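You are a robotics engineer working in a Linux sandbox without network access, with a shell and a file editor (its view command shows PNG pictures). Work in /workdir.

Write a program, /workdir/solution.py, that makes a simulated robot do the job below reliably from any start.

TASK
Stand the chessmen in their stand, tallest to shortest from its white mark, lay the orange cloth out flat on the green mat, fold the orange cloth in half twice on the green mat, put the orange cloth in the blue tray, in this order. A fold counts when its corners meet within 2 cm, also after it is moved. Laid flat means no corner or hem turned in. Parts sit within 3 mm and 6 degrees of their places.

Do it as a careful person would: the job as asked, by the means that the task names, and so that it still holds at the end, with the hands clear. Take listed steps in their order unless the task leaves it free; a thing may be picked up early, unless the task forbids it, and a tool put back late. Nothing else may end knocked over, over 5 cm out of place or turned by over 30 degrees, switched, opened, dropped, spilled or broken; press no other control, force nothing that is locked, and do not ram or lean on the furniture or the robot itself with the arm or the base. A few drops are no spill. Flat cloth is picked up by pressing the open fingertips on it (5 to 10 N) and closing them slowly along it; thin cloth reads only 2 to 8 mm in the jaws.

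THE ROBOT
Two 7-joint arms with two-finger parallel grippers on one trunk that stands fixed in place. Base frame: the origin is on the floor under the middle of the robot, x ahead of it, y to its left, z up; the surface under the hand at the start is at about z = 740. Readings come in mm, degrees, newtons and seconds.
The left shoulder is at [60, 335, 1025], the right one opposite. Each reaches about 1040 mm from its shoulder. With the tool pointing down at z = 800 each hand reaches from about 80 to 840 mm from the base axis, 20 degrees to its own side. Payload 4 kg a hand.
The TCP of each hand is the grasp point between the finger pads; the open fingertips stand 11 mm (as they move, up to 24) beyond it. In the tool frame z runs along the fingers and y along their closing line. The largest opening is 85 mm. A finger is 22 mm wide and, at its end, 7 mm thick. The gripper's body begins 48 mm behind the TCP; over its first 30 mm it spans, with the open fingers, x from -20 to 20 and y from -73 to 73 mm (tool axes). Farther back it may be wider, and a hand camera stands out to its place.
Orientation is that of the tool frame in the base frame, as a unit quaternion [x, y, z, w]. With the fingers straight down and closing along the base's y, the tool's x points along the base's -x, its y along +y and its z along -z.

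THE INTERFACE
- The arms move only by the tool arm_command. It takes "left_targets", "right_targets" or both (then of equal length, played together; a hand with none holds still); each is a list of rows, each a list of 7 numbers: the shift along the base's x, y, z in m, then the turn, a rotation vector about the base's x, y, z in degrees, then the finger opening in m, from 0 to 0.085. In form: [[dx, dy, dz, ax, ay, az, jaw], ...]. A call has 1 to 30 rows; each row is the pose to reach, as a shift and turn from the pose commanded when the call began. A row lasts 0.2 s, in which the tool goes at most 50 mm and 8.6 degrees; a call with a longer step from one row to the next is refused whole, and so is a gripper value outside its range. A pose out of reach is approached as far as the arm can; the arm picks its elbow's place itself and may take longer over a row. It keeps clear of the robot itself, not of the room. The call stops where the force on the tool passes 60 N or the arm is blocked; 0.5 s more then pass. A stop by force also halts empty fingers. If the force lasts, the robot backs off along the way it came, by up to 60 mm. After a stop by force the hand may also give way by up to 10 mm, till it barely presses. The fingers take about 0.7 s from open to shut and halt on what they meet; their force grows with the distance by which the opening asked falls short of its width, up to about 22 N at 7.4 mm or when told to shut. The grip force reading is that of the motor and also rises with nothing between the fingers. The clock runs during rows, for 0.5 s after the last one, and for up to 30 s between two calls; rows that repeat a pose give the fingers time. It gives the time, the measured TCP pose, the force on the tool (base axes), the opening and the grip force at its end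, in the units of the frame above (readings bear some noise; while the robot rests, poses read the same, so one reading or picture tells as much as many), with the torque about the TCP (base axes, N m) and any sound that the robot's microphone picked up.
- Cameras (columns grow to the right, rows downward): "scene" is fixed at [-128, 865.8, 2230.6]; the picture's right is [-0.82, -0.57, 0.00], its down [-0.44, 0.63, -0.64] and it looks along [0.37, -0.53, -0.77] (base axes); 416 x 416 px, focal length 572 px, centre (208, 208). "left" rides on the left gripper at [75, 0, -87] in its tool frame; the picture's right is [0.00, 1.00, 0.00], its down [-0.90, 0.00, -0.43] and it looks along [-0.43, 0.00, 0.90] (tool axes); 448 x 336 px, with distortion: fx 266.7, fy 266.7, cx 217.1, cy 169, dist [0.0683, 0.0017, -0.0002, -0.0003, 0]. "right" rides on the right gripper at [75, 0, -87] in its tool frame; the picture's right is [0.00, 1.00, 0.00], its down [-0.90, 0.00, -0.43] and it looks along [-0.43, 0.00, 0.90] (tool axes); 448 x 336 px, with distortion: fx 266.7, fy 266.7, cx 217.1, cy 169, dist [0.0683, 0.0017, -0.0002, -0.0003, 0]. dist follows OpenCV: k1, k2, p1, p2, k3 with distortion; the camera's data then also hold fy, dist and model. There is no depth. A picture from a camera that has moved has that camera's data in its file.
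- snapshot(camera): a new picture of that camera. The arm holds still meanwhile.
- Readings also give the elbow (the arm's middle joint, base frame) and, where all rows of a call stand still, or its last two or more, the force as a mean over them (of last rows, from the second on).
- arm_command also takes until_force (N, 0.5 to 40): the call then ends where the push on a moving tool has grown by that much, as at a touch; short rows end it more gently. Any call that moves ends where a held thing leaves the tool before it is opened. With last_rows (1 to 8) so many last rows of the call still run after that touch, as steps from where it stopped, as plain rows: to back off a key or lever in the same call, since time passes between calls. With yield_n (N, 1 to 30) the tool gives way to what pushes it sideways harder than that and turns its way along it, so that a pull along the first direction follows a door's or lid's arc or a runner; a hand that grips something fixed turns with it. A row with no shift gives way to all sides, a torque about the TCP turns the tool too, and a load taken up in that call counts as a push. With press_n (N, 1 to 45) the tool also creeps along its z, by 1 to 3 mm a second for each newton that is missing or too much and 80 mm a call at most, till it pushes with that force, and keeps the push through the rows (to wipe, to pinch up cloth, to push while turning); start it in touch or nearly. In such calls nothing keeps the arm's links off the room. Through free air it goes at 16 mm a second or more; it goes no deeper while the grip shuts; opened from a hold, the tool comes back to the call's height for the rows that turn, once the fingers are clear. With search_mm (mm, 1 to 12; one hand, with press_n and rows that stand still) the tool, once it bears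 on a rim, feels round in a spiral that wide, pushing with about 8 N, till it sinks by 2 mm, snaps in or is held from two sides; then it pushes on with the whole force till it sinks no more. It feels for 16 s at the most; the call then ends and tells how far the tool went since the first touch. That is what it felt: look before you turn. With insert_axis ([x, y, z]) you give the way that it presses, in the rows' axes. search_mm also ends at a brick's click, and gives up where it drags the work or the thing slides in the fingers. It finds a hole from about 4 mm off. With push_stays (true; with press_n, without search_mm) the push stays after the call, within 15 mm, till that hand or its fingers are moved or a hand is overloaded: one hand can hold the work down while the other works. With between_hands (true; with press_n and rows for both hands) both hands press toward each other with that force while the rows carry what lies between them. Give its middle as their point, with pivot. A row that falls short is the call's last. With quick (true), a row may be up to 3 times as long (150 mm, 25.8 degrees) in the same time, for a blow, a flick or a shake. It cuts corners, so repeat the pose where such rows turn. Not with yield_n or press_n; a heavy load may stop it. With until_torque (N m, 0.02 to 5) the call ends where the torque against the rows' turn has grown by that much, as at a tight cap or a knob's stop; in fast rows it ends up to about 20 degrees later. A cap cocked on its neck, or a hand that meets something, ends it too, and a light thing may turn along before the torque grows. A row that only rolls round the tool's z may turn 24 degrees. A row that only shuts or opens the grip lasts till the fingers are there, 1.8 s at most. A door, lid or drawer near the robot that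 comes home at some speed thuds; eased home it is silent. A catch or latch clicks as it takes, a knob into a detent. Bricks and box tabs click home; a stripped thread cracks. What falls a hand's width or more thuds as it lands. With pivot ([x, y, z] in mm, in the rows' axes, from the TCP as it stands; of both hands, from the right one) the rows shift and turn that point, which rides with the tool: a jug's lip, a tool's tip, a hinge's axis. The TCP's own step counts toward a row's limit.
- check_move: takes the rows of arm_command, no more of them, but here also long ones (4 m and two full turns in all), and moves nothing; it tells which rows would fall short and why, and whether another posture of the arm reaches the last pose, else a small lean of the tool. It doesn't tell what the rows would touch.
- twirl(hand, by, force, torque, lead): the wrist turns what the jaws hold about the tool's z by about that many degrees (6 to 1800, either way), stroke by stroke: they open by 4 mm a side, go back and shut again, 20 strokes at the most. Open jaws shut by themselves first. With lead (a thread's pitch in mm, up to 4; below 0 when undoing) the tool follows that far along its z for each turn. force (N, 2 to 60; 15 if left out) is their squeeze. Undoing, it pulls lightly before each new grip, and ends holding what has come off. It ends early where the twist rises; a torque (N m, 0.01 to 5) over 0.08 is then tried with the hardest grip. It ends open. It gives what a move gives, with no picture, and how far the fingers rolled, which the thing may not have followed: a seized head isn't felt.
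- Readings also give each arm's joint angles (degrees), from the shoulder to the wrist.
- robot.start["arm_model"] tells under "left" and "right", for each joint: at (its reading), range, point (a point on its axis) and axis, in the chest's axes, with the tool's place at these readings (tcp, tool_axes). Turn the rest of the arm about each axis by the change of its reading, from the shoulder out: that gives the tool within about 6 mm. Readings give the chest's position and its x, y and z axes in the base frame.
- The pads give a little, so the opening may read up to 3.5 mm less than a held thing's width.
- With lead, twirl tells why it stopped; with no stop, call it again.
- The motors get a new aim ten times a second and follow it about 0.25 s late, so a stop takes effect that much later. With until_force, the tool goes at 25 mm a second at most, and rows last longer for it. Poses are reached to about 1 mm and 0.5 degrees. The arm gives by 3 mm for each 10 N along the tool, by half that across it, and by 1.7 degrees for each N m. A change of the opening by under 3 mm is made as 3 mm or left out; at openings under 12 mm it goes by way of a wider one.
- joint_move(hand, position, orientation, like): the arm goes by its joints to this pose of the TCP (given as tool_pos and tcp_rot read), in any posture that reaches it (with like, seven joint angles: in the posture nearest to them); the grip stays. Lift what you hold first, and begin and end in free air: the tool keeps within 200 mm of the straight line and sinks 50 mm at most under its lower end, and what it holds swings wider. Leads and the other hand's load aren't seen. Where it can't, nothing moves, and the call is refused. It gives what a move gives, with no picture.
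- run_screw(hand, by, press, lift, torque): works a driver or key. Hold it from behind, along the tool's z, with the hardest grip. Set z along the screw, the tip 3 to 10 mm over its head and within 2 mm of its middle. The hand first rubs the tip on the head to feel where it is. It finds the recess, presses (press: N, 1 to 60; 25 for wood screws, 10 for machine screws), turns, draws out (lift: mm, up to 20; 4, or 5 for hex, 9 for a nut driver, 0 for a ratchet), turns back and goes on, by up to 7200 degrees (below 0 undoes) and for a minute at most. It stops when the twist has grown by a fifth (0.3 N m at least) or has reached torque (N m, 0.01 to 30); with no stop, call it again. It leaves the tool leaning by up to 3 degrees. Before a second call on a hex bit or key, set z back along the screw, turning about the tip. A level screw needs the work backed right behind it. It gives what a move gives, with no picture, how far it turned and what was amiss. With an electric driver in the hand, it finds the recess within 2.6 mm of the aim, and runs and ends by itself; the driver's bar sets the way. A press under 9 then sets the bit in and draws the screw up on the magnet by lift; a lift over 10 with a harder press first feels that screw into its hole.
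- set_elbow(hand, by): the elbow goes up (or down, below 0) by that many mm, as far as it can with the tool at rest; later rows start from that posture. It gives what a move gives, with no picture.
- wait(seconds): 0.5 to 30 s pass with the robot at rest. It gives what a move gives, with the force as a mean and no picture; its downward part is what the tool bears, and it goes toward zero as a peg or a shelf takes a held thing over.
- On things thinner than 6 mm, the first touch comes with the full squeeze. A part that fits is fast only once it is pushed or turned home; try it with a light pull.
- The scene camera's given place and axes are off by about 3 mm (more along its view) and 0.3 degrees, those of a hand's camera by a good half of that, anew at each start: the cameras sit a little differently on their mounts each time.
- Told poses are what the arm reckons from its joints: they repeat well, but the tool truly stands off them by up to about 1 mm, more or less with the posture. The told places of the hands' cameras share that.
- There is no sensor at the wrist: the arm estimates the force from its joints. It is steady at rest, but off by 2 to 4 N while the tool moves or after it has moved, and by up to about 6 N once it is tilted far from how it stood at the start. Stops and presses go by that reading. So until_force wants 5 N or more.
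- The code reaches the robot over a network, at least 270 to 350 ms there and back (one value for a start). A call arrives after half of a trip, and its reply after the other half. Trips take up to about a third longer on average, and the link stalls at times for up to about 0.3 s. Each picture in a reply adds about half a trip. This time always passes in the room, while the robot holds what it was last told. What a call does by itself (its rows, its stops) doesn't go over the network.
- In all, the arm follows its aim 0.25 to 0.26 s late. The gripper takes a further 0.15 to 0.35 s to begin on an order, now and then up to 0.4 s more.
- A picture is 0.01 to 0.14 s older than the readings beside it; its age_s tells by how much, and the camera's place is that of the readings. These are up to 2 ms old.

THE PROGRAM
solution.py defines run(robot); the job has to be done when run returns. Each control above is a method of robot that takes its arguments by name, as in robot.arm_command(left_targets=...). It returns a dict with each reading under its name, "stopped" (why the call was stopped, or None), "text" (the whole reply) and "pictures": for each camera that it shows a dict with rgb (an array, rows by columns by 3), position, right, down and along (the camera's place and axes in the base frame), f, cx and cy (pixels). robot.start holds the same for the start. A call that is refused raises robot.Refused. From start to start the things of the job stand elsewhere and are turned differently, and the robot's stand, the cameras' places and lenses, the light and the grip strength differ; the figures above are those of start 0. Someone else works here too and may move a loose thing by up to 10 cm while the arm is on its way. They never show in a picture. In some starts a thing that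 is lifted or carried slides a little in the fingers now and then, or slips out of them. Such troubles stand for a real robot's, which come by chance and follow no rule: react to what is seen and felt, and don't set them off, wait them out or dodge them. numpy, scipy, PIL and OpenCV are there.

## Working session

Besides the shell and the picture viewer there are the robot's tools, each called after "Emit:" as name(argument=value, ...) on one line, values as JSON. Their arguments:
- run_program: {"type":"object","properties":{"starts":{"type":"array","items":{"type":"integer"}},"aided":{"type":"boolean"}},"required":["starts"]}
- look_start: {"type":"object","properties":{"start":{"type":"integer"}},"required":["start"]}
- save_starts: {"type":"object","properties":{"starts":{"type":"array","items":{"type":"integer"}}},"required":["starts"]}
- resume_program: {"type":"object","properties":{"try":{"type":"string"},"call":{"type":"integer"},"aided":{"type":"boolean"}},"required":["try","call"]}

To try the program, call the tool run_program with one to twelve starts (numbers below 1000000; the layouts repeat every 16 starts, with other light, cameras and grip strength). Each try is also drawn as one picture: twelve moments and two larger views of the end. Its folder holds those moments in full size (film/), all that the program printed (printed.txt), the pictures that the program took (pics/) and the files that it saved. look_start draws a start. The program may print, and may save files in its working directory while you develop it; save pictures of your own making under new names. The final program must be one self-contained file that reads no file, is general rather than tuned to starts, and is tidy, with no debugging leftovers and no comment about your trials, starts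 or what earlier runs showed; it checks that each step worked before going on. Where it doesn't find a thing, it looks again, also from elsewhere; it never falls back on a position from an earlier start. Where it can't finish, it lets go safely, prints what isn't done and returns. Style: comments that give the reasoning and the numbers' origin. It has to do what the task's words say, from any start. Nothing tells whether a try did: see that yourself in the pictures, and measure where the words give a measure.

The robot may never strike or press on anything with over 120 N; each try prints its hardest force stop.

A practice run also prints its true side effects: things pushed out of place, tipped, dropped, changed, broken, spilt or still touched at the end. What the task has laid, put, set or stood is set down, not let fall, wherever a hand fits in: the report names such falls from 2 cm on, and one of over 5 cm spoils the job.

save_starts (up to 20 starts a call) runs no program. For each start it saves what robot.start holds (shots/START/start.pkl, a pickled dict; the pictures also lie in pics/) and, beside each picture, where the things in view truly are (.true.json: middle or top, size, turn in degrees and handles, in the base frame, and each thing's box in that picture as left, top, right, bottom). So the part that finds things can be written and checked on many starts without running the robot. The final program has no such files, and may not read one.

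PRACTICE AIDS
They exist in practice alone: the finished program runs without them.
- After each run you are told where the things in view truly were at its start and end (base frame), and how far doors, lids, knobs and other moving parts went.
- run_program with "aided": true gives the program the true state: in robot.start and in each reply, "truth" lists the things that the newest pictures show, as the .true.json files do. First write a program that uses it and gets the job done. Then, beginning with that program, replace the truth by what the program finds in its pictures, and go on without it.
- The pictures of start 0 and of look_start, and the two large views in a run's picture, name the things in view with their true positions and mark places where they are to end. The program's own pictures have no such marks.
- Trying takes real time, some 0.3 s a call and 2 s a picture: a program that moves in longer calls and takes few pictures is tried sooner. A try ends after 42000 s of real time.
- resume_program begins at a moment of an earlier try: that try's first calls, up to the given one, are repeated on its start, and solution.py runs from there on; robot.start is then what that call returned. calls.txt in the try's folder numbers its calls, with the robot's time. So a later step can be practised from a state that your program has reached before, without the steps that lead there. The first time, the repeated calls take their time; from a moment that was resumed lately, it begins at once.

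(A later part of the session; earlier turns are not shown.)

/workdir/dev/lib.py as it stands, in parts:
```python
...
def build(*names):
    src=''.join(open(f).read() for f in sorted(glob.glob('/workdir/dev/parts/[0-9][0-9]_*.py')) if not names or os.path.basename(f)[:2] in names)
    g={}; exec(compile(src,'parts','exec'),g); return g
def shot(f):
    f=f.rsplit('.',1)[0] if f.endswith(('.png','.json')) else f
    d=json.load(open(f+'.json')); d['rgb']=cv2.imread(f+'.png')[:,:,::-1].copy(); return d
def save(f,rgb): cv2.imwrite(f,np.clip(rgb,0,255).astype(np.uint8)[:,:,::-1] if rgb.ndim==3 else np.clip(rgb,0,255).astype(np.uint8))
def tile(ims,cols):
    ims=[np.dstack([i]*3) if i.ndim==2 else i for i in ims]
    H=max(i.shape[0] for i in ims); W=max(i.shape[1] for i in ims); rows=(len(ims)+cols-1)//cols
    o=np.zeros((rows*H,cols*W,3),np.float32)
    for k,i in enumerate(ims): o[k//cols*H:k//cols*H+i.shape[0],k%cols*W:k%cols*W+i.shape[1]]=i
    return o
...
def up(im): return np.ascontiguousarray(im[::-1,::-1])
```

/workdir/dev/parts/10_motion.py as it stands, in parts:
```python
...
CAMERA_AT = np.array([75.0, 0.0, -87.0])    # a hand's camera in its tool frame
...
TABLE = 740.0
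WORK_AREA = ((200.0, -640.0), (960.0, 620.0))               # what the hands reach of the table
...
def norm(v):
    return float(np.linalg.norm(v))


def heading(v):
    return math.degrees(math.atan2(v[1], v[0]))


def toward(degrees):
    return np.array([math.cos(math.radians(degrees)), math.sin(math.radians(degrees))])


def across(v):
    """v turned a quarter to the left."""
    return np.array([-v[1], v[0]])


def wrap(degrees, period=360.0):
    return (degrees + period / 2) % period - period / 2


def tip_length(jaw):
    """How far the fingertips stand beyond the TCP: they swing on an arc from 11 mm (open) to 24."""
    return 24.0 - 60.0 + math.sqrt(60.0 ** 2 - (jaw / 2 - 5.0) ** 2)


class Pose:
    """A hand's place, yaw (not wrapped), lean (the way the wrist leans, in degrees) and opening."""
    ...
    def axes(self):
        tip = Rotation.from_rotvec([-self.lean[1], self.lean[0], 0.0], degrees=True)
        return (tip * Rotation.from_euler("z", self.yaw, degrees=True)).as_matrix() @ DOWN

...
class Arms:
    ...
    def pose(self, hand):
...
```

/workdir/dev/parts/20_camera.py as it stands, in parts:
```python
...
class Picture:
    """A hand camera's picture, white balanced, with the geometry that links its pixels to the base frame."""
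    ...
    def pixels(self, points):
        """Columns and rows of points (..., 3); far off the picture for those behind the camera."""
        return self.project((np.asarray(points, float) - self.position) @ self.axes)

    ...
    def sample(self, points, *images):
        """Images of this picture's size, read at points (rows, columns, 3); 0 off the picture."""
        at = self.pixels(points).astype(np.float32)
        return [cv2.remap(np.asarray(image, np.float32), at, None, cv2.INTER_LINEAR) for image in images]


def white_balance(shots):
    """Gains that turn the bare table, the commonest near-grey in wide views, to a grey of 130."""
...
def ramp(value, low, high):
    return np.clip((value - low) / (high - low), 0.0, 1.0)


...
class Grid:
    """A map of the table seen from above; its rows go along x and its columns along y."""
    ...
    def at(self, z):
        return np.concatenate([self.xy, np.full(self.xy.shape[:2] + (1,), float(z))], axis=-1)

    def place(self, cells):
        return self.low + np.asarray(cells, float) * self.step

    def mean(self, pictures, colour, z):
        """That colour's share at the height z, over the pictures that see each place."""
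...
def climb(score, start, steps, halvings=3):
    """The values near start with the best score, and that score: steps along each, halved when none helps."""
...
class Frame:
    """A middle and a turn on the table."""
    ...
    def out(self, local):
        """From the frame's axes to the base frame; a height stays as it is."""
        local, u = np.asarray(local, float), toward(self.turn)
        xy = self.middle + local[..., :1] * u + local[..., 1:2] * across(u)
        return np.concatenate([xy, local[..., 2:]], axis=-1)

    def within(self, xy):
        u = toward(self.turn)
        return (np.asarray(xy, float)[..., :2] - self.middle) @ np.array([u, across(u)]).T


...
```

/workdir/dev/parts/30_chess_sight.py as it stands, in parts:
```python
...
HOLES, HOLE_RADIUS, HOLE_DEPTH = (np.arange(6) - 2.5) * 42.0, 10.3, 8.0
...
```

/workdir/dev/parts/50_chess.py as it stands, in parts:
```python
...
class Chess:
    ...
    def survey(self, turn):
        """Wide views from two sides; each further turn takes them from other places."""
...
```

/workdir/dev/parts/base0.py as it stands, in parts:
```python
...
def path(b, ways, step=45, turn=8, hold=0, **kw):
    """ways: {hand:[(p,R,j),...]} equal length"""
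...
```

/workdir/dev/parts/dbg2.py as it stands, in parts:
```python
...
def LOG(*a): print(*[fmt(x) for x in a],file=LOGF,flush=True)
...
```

View /workdir/dev/v.png

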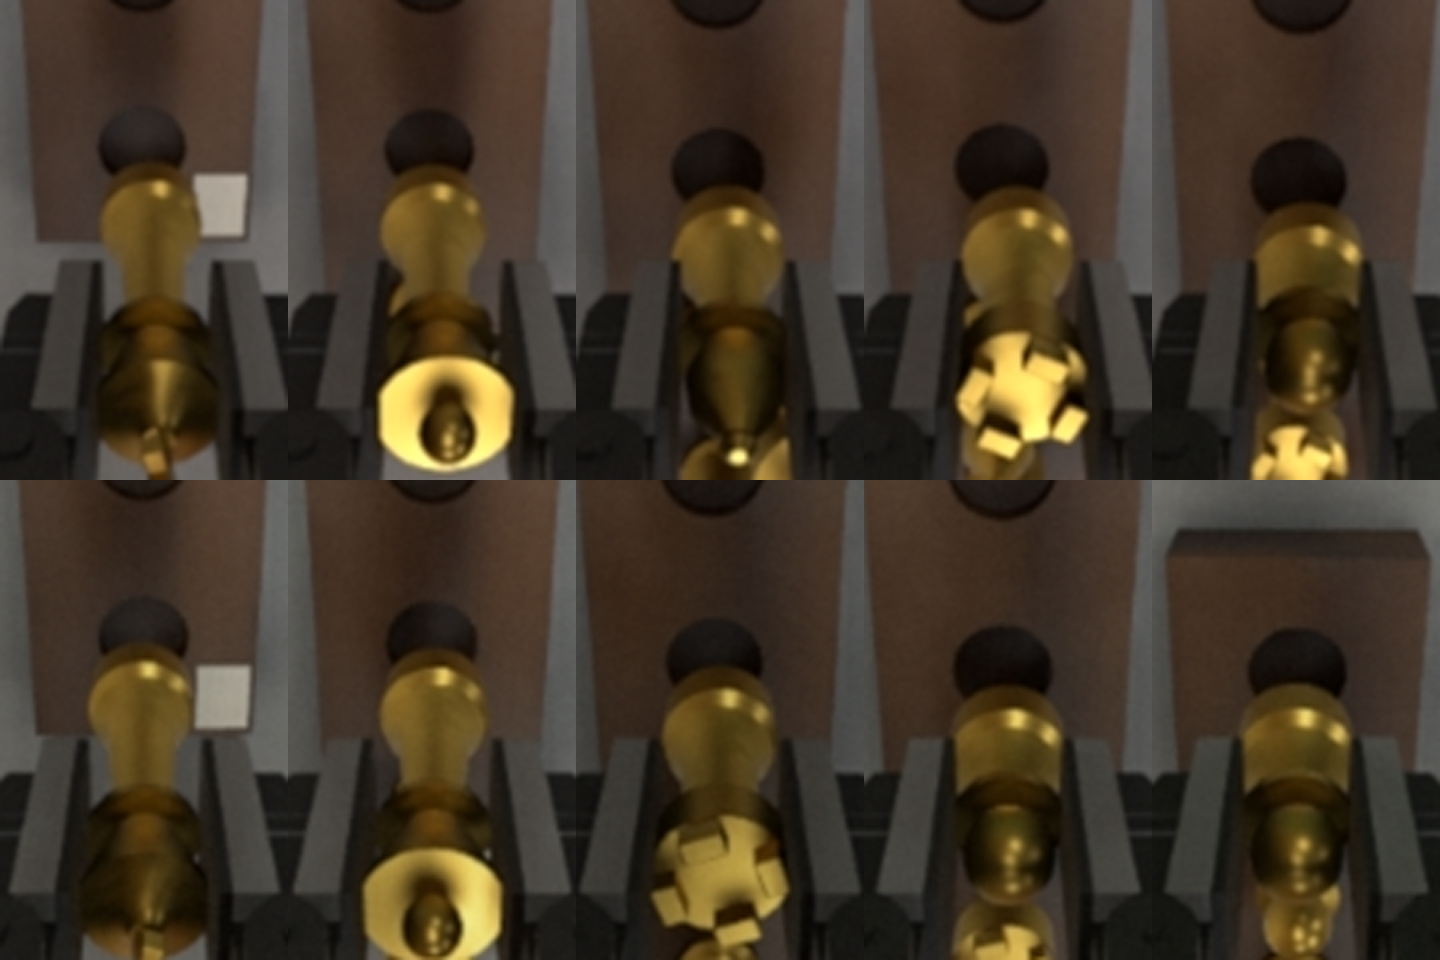

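```bash
cd /workdir && cat > dev/t4.py <<'E'
import sys; sys.path.insert(0,'dev')
from lib import *
G=build('10','20','30'); globals().update({k:v for k,v in G.items() if not k.startswith('__')})
def fit_rim(picture, level, centre, radius, angles, seen, gap=1.0):
    ways=np.array([(*toward(a),0.0) for a in angles])
    def contrast(xy):
        rim=np.array([*xy,centre[2]])+ways*radius
        v,f=picture.sample(np.array([rim-ways*gap,rim+ways*gap]),level,seen)
        f=f.min(axis=0); return ((v[0]-v[1])*f).sum()/(f.sum()+2)
    return climb(contrast,centre[:2],(1.6,1.6),4)
for r in ('029_start24','029_start25','029_start26','029_start27'):
    gains=white_balance([shot(f'runs/{r}/pics/000_left')])
    fs=[(f,json.load(open(f))) for f in sorted(glob.glob(f'runs/{r}/pics/*_left.json'))]
    for l in open(f'runs/{r}/log.txt'):
        if not l.startswith('over'): continue
        kind=l.split()[1]; n=[float(x) for x in re.findall(r'-?\d+\.?\d*',l)]
        tcp=np.array(n[1:4]); stand=Frame(n[5:7],n[7]); sole=np.array(n[9:12]); ts=np.array(n[13:16]); tyaw=n[16]
        cands=np.array(n[17:]).reshape(-1,4); tp=cands[np.argmax(cands[:,2])]
        f,d=min(fs,key=lambda fd:norm(np.array(fd[1]['position'])-Pose(tcp,90+wrap(stand.turn-90,180)).axes@CAMERA_AT-tcp))
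        P=Picture(shot(f),n[4],gains)
        slot=np.argmin([norm(stand.out((h,0))-tcp[:2]) for h in HOLES])
        hole=stand.out((HOLES[slot],0,760.)); th=Frame(ts[:2],stand.turn+wrap(tyaw-stand.turn,180)).out((HOLES[slot],0))
        R,Gc,B=np.moveaxis(P.rgb,-1,0)
        free=P.free*(cv2.dilate(P.brass,np.ones((5,5),np.uint8))<0.5)
        cam=heading(P.position-hole)
        h,c1=fit_rim(P,-(R-0.55*B),hole,10.3,cam+np.arange(-110,111,10),free)
        ft,c2=fit_rim(P,np.minimum(Gc-B,30),np.array([*tcp[:2],sole[2]]),9.6,cam+np.arange(-80,81,8),np.ones_like(R))
        print(r[-2:],kind.ljust(6),'hole err',h-th,'foot err',ft-tp[:2],'rel err',(h-ft)-(th-tp[:2]),'old',(hole[:2]-sole[:2])-(th-tp[:2]),'tilt',tp[3],'c %.0f %.0f'%(c1,c2))
E
python3 dev/t4.py
```

```text
24 king   hole err [-1.6 -0.6] foot err [-1.3 -0.6] rel err [-0.3 -0. ] old [-0.3  3.5] tilt 1.0 c 14 15
24 queen  hole err [-1.8 -1. ] foot err [-1.3 -0.8] rel err [-0.5 -0.2] old [-0.1  1.9] tilt 2.0 c 17 16
24 bishop hole err [-1.8 -1.6] foot err [-1.2 -1. ] rel err [-0.6 -0.6] old [-0.5  2. ] tilt 1.0 c 17 16
24 rook   hole err [-3.1 -1.3] foot err [-2.  -1.7] rel err [-1.1  0.4] old [-1.3  2.7] tilt 0.0 c 19 17
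24 pawn   hole err [-2.4 -1.5] foot err [-2.2 -1. ] rel err [-0.2 -0.5] old [-0.7  1.6] tilt 0.0 c 19 17
24 pawn   hole err [-3.1 -1.3] foot err [-2.8 -0.9] rel err [-0.3 -0.4] old [-0.8  1.3] tilt 0.0 c 16 17
25 king   hole err [ 0.3 -3. ] foot err [ 0.1 -2.6] rel err [ 0.2 -0.4] old [0.3 0.2] tilt 1.0 c 14 16
25 queen  hole err [ 0.1 -2.9] foot err [-0.3 -2.5] rel err [ 0.4 -0.4] old [0.3 0.8] tilt 0.0 c 15 16
25 rook   hole err [ 0.2 -2.7] foot err [-0.6 -2. ] rel err [ 0.8 -0.7] old [0.6 0.2] tilt 0.0 c 14 16
25 pawn   hole err [ 0.1 -2.9] foot err [-0.2 -2. ] rel err [ 0.3 -0.9] old [-0.3  1.1] tilt 0.0 c 18 17
25 pawn   hole err [-1.  -2.5] foot err [ 0.  -2.1] rel err [-1.  -0.4] old [-0.8  1.2] tilt 0.0 c 18 18
26 king   hole err [ 1.9 -1.7] foot err [ 1.4 -2.1] rel err [0.5 0.4] old [0.1 0.6] tilt 1.0 c 15 17
26 queen  hole err [ 1.5 -1.5] foot err [ 0.5 -1.8] rel err [1.  0.3] old [0.8 1.4] tilt 2.0 c 18 17
26 bishop hole err [ 1.  -2.8] foot err [ 0.2 -1.8] rel err [ 0.8 -1. ] old [0.3 0.3] tilt 2.0 c 18 18
26 rook   hole err [ 0.9 -2.8] foot err [ 0.9 -1.7] rel err [-0.  -1.1] old [ 0.1 -0.2] tilt 2.0 c 21 20
26 pawn   hole err [ 0.6 -2.3] foot err [ 0.9 -1.1] rel err [-0.3 -1.2] old [-0.5 -0.1] tilt 1.0 c 22 19
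26 pawn   hole err [ 0.4 -2.3] foot err [ 1.3 -1.6] rel err [-0.9 -0.7] old [-1.1  0.4] tilt 0.0 c 20 20
27 king   hole err [ 0.1 -1.1] foot err [-0.1 -0.1] rel err [ 0.2 -1. ] old [-0.5 -1.1] tilt 1.0 c 18 15
27 queen  hole err [ 0.1 -0.8] foot err [-0.6 -1.7] rel err [0.7 0.9] old [0.3 1. ] tilt 1.0 c 19 16
27 bishop hole err [-0.2 -0.8] foot err [-0.3 -0.4] rel err [ 0.1 -0.4] old [0.2 0.7] tilt 1.0 c 21 17
27 pawn   hole err [-0.5 -1. ] foot err [-0.5 -0.3] rel err [-0.  -0.7] old [-0.4 -0.3] tilt 1.0 c 23 17
27 pawn   hole err [-0.2 -0.6] foot err [0.4 0.2] rel err [-0.6 -0.8] old [-0.8  0.7] tilt 0.0 c 24 19
```

```bash
cd /workdir && cat > dev/t5.py <<'E'
import sys; sys.path.insert(0,'dev')
from lib import *
G=build('10','20','30'); globals().update({k:v for k,v in G.items() if not k.startswith('__')})
def surveys(r):
    gains=white_balance([shot(f'runs/{r}/pics/000_left')])
    fs=[f for f in sorted(glob.glob(f'runs/{r}/pics/*_left.json'))[1:] if json.load(open(f))['position'][2]>1100]
    return [[Picture(shot(f),85,gains) for f in fs[i:i+4]] for i in range(0,len(fs)-3,4)]
if __name__=='__main__':
  ims=[]
  for r,k in (('029_start25',1),('029_start27',2)):
    ps=surveys(r)[k]
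    grid=Grid((200,-50),(900,650),2.0)
    S=[p.sample(grid.at(742),p.soft,p.free) for p in ps]
    for rgb,f in S[:3]: ims.append(up(rgb*f[...,None]))
    B=np.array([p.sample(grid.at(748),p.brass,p.free) for p in ps])
    m=np.where(B[:,1]>0.9,B[:,0],1).min(axis=0)*((B[:,1]>0.9).sum(0)>=2)
    ims.append(up(m*255))
  save('dev/v.png',tile(ims,4))
E
python3 dev/t5.py
```

```text
(no output)
```

View /workdir/dev/v.png

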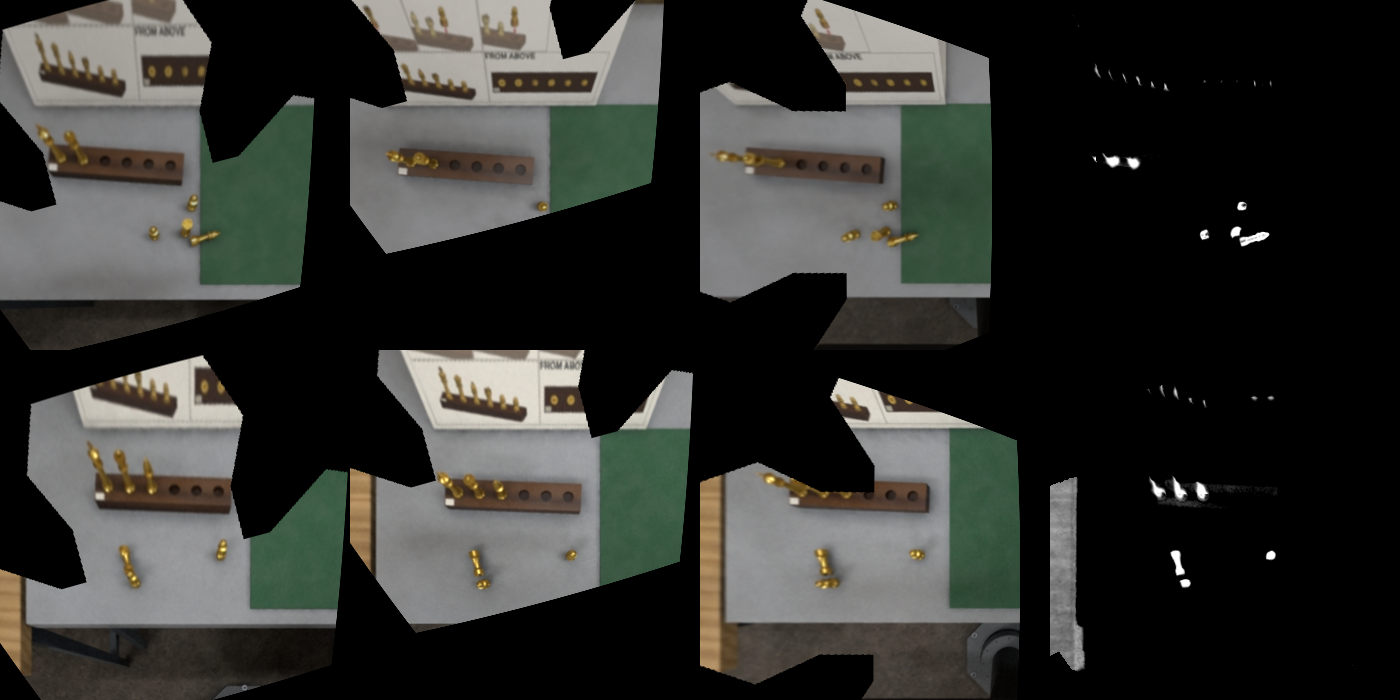

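```bash
cd /workdir && cat > dev/t6.py <<'E'
import sys; sys.path.insert(0,'dev')
from t5 import *
def paper(rgb): return ramp(rgb.min(axis=-1),150,170)
ims=[]
sets=[(r,surveys(r)[0]) for r in ('029_start24','029_start25','029_start26','029_start27')]
for s in range(16,24):
    pics,T,g=survey(f'027_start{s}',G); sets.append((s,[p for h,p in pics if h=='left' and p.position[2]>1100][:4]))
for r,ps in sets:
    grid=Grid((250,-50),(900,650),3.0)
    m=grid.mean(ps,lambda c:c.min(axis=-1),742)
    w=grid.mean(ps,lambda c:(c[...,0]-c[...,2])/(c[...,0]+12),742)
    ims.append(np.hstack([up(m),up(w*1000+100)]))
save('dev/v.png',tile(ims,3))
ims=[]
for f in sorted(glob.glob('runs/029_start27/pics/*_left.json')):
    s=shot(f); P=Picture(s,34)
    if s['position'][2]<1000 and int(f.split('/')[-1][:3])>100:
        px=P.pixels(np.array([478.,395,749]))
        if 60<px[0]<390 and 50<px[1]<200 and len(ims)<6:
            x,y=px.astype(int); ims.append(cv2.resize(s['rgb'][y-50:y+50,x-50:x+50],None,fx=3,fy=3,interpolation=cv2.INTER_CUBIC))
save('dev/v2.png',tile(ims,6))
E
python3 dev/t6.py; grep -E "LOOK" runs/029_start27/log.txt | cut -c1-330 | head -4
```

```text
LOOK AGAIN stopped in row 3 (left hand): the held thing left the tool; the commanded pose is now the measured one brass t74 [674.1 308.2 909.3] w0.0 | [[[603. 321. 750.] -92.00] [[606. 425. 792.] 0] [[677. 296. 776.] 4] [[497. 357. 770.] 0] [[509. 404. 765.] 0] [[488. 209. 761.] 0] [[432. 379. 761.] 0]]
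LOOK AGAIN stopped in row 3 (left hand): the held thing left the tool; the commanded pose is now the measured one brass t159 [509.9 403.9 900.1] w0.0 | [[[603. 321. 750.] -92.00] [[606. 425. 792.] 0] [[605. 384. 787.] 0] [[604. 342. 782.] 0] [[472. 393. 750.] 91] [[488. 209. 761.] 0] [[432. 379. 761.] 0]]
LOOK AGAIN the rook isn't where it was brass t274 [590.9 210.9 870.3] w33.6 | [[[603. 321. 750.] -92.00] [[606. 425. 792.] 0] [[605. 384. 787.] 0] [[604. 342. 782.] 0] [[472. 393. 750.] 91] [[600. 258. 773.] 0] [[598. 216. 773.] 0]]
```

View /workdir/dev/v.png

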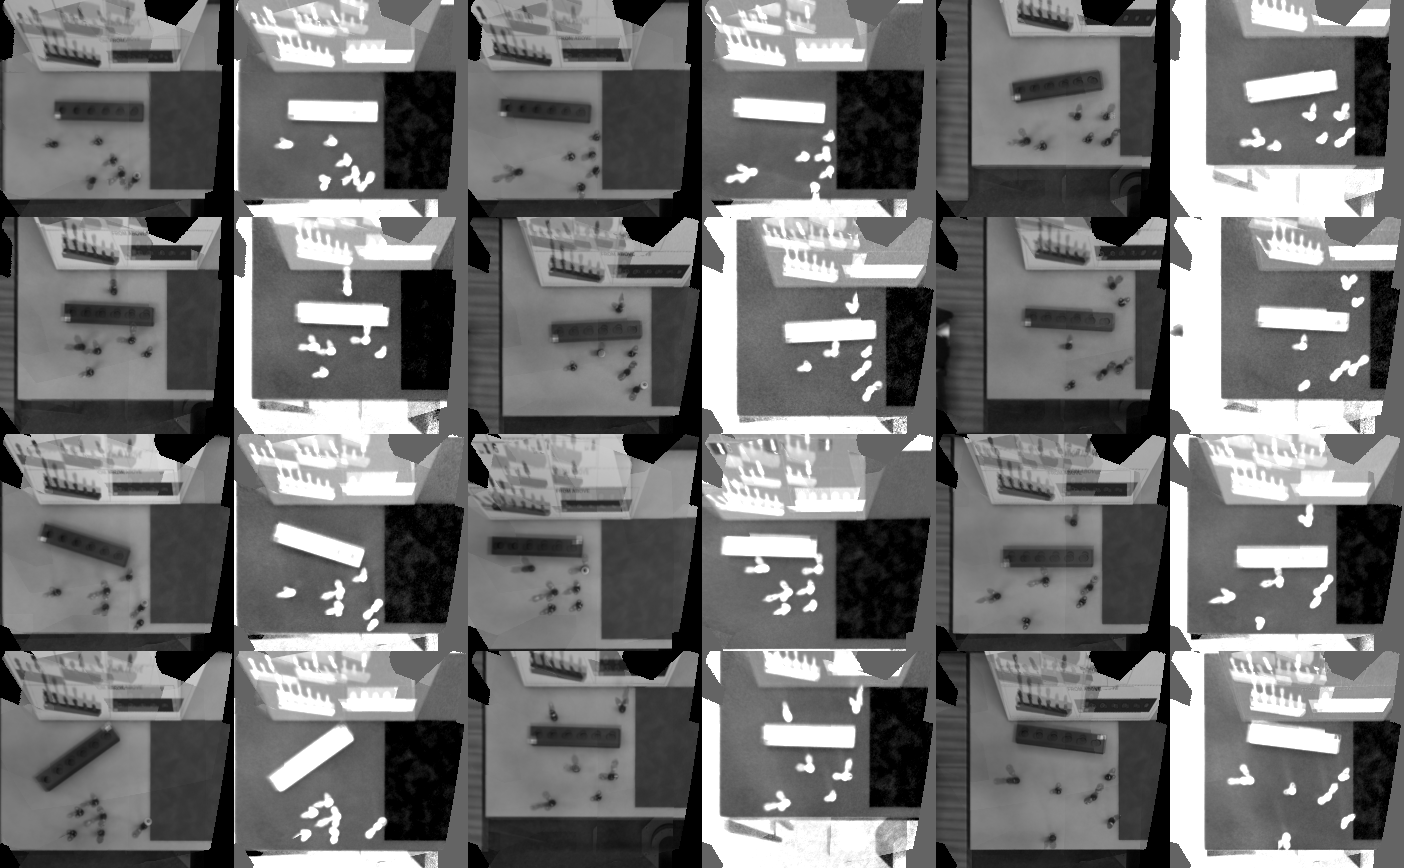

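View /workdir/dev/v2.png

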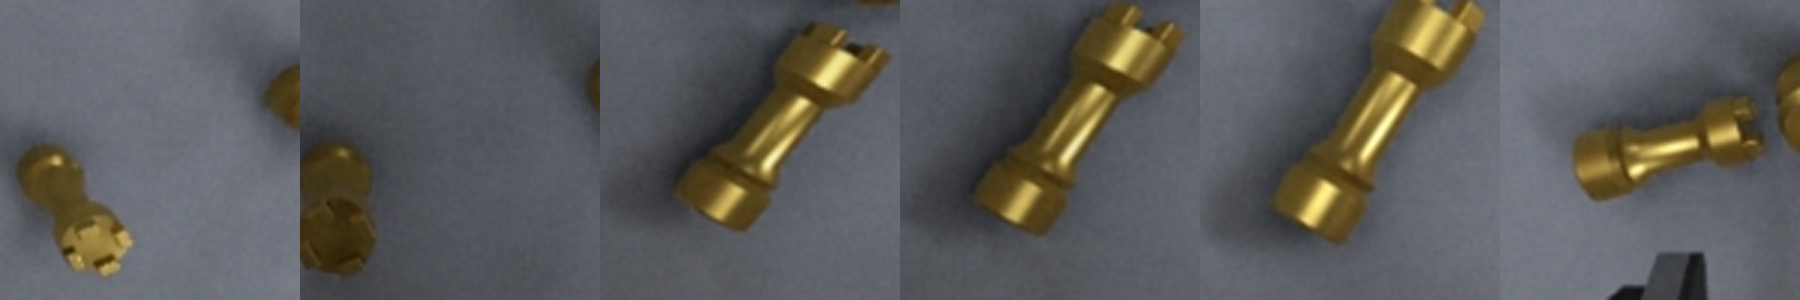

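```bash
cd /workdir && cat > dev/parts/25_room.py <<'E'


# ---- What else is on the table

MAT_SIZE, MAT_TOP = 356.0, TABLE + 4.0
LEAFLET_WIDTH, LEAFLET_HEIGHT, LEAFLET_SLOPE = 420.0, 265.0, 70.0


def paper(rgb):
    r, g, b = np.moveaxis(rgb, -1, 0)
    return ramp((r - b) / (r + 12), 0.025, 0.055) * ramp(b, 100, 120)       # cream: warmer than the table


def largest(mask):
    labels, count = ndimage.label(mask)
    return labels == 1 + np.argmax(np.bincount(labels.ravel(), minlength=2)[1:])


def find_leaflet(pictures):
    """The middle of the leaflet's foot, with the first axis pointing away from the robot; or None."""
    grid = Grid(*WORK_AREA, 3.0)
    sheet = grid.mean(pictures, paper, TABLE) > 0.5
    sheet = largest(ndimage.binary_closing(ndimage.binary_opening(sheet, iterations=1), iterations=4))
    columns = np.flatnonzero(sheet.any(axis=0))
    if len(columns) * grid.step < LEAFLET_WIDTH / 2:
        return None
    front = grid.place(np.column_stack([sheet[:, columns].argmax(axis=0), columns]))
    # The foot is the longest straight run of that front; its sides flare out, since the sheet leans back.
    runs = []
    for turn in np.arange(-30.0, 31.0):
        ahead = front @ toward(turn)
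        runs.append((np.abs(ahead - np.percentile(ahead, 30)) < 3.5, turn))
    run, turn = max(runs, key=lambda run: run[0].sum())
    along = front[run] @ across(toward(turn))
    return Frame(front[run].mean(axis=0) + across(toward(turn)) * ((along.min() + along.max()) / 2 - along.mean()), turn)


def leaflet_points(leaflet):
    if leaflet is None:
        return np.zeros((0, 3))
    rise, along = np.meshgrid(np.arange(0.0, LEAFLET_HEIGHT + 1, 13.0), np.linspace(-0.52, 0.52, 30) * LEAFLET_WIDTH)
    return leaflet.out(np.stack([rise / math.tan(math.radians(LEAFLET_SLOPE)), along, TABLE + rise], -1).reshape(-1, 3))


def clearance(pose, points):
    """The least gap between the hand and those points; below 0 where it would meet them."""
    if not len(points):
        return math.inf
    x, y, z = ((points - pose.p) @ pose.axes).T
    back, half = tip_length(pose.jaw) - z, pose.jaw / 2
    # Half widths of the fingers, their links, the gripper's body and the wrist, going back from the fingertips.
    steps = (0.0, 25.0, 45.0, 60.0, 100.0, 130.0)
    gripper = np.array([np.abs(x) - np.interp(back, steps, (11, 11, 20, 20, 38, 50)),
                        np.abs(y) - np.interp(back, steps, (half + 8, half + 14, half + 32, half + 45, 73, 50)), -back])
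    camera = np.array([np.abs(x - 60.0) - 40.0, np.abs(y) - 35.0, np.abs(z + 100.0) - 30.0])
    return min(float((np.linalg.norm(np.maximum(box, 0.0), axis=0) + np.minimum(box.max(axis=0), 0.0)).min())
               for box in (gripper, camera))
E
cat > dev/t7.py <<'E'
import sys; sys.path.insert(0,'dev')
from t5 import *
G=build('10','20','25','30'); globals().update({k:v for k,v in G.items() if not k.startswith('__')})
sets=[(int(r[-2:]),ps) for r in ('029_start24','029_start25','029_start26','029_start27') for ps in surveys(r)[:2]]
for s in range(16,24):
    pics,T,g=survey(f'027_start{s}',G); sets.append((s,[p for h,p in pics if h=='left' and p.position[2]>1100][:4]))
for s,ps in sets:
    d=json.load(open(f'shots/{s%16}/pics/000_scene.true.json')); d=d if isinstance(d,list) else d['things']
    t=[x for x in d if 'leaflet' in x['name']]
    L=find_leaflet(ps)
    print(s,L and (L.middle,L.turn),t and (t[0]['centre'][0]-96.5,t[0]['centre'][1],t[0]['yaw']))
E
python3 dev/t7.py
```

```text
24 (array([689.9, 323. ]), 0.0) (689.5, 320.0, -90.0)
24 (array([689.8, 321.5]), 0.0) (689.5, 320.0, -90.0)
25 (array([693.6, 372.5]), 0.0) (689.5, 370.0, -90.0)
25 (array([693.6, 371. ]), 0.0) (689.5, 370.0, -90.0)
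26 (array([793.8, 215. ]), 0.0) []
26 (array([794., 227.]), 0.0) []
27 (array([744.7, 270.5]), 0.0) []
27 (array([744.6, 267.5]), 0.0) []
16 (array([695.1, 218. ]), 0.0) (689.5, 220.0, -90.0)
17 (array([748.2, 188. ]), 0.0) (739.5, 170.0, -90.0)
18 (array([691.8, 320. ]), 0.0) (689.5, 320.0, -90.0)
19 (array([646.7, 377. ]), 0.0) (639.5, 370.0, -90.0)
20 (array([691.9, 272. ]), 0.0) (689.5, 270.0, -90.0)
21 (array([695.6, 321.5]), 0.0) (689.5, 320.0, -90.0)
22 (array([800.9, 444.5]), 0.0) (789.5, 270.0, -90.0)
23 (array([760.8,  72.5]), 0.0) (689.5, 220.0, -90.0)
```

```bash
cd /workdir && python3 - <<'E'
import re
s=open('dev/parts/25_room.py').read()
a=s.index('def find_leaflet'); b=s.index('def leaflet_points')
s=s[:a]+'''def find_leaflet(pictures):
    """The middle of the leaflet's foot, with the first axis pointing away from the robot; or None.
    The foot is a line as long as the leaflet is wide, with paper behind it and none in front."""
    grid = Grid(*WORK_AREA, 4.0)
    sheet, best = grid.mean(pictures, paper, TABLE), (None, 0.15)
    offsets = np.moveaxis(np.mgrid[-56:57, -56:57], 0, -1) * grid.step
    for turn in range(-30, 31, 2):
        ahead, along = np.moveaxis(Frame((0, 0), turn).within(offsets), -1, 0)
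        behind, before = [(np.abs(ahead - middle) <= half) & (np.abs(along) < LEAFLET_WIDTH / 2)
                          for middle, half in ((5, 5), (-27, 25))]
        match = cv2.filter2D(sheet, -1, np.float32(behind / behind.sum() - before / before.sum()),
                             borderType=cv2.BORDER_CONSTANT)
        cell = np.unravel_index(np.argmax(match), match.shape)
        if match[cell] > best[1]:
            best = (Frame(grid.place(cell), turn), match[cell])
    LOG("leaflet", best[1])
    return best[0]


'''+s[b:]
open('dev/parts/25_room.py','w').write(s)
s=open('dev/lib.py').read()
s=s.replace("g={}; exec","g={'LOG':lambda *a:print(*a,end=' '),'TRUE':lambda *a:None}; exec")
open('dev/lib.py','w').write(s)
E
cat >> dev/t7.py <<'E'
grid=Grid(*WORK_AREA,4.0)
save('dev/v.png',tile([up(grid.mean(ps,paper,TABLE))[:,:200]*255 for s,ps in sets[::2][:4]+sets[8:]],6))
E
python3 dev/t7.py
```

```text
leaflet 0.9062799 24 (array([692., 324.]), 0.0) (689.5, 320.0, -90.0)
leaflet 0.899052 24 (array([692., 320.]), 0.0) (689.5, 320.0, -90.0)
leaflet 0.8262889 25 (array([696., 372.]), 0.0) (689.5, 370.0, -90.0)
leaflet 0.8257144 25 (array([696., 368.]), 0.0) (689.5, 370.0, -90.0)
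leaflet 0.9527425 26 (array([796., 212.]), 0.0) []
leaflet 0.93473 26 (array([796., 224.]), 0.0) []
leaflet 0.9236101 27 (array([748., 272.]), 0.0) []
leaflet 0.91371787 27 (array([748., 272.]), 0.0) []
leaflet 0.8388785 16 (array([696., 216.]), 0.0) (689.5, 220.0, -90.0)
leaflet 0.601165 17 (array([748., 176.]), 0.0) (739.5, 170.0, -90.0)
leaflet 0.9287141 18 (array([692., 320.]), 0.0) (689.5, 320.0, -90.0)
leaflet 0.85101694 19 (array([648., 372.]), 0.0) (639.5, 370.0, -90.0)
leaflet 0.9162914 20 (array([692., 272.]), 0.0) (689.5, 270.0, -90.0)
leaflet 0.8393216 21 (array([696., 320.]), 0.0) (689.5, 320.0, -90.0)
leaflet 0.4862501 22 (array([800., 272.]), 0.0) (789.5, 270.0, -90.0)
leaflet 0.49504134 23 (array([696., 224.]), 0.0) (689.5, 220.0, -90.0)
```

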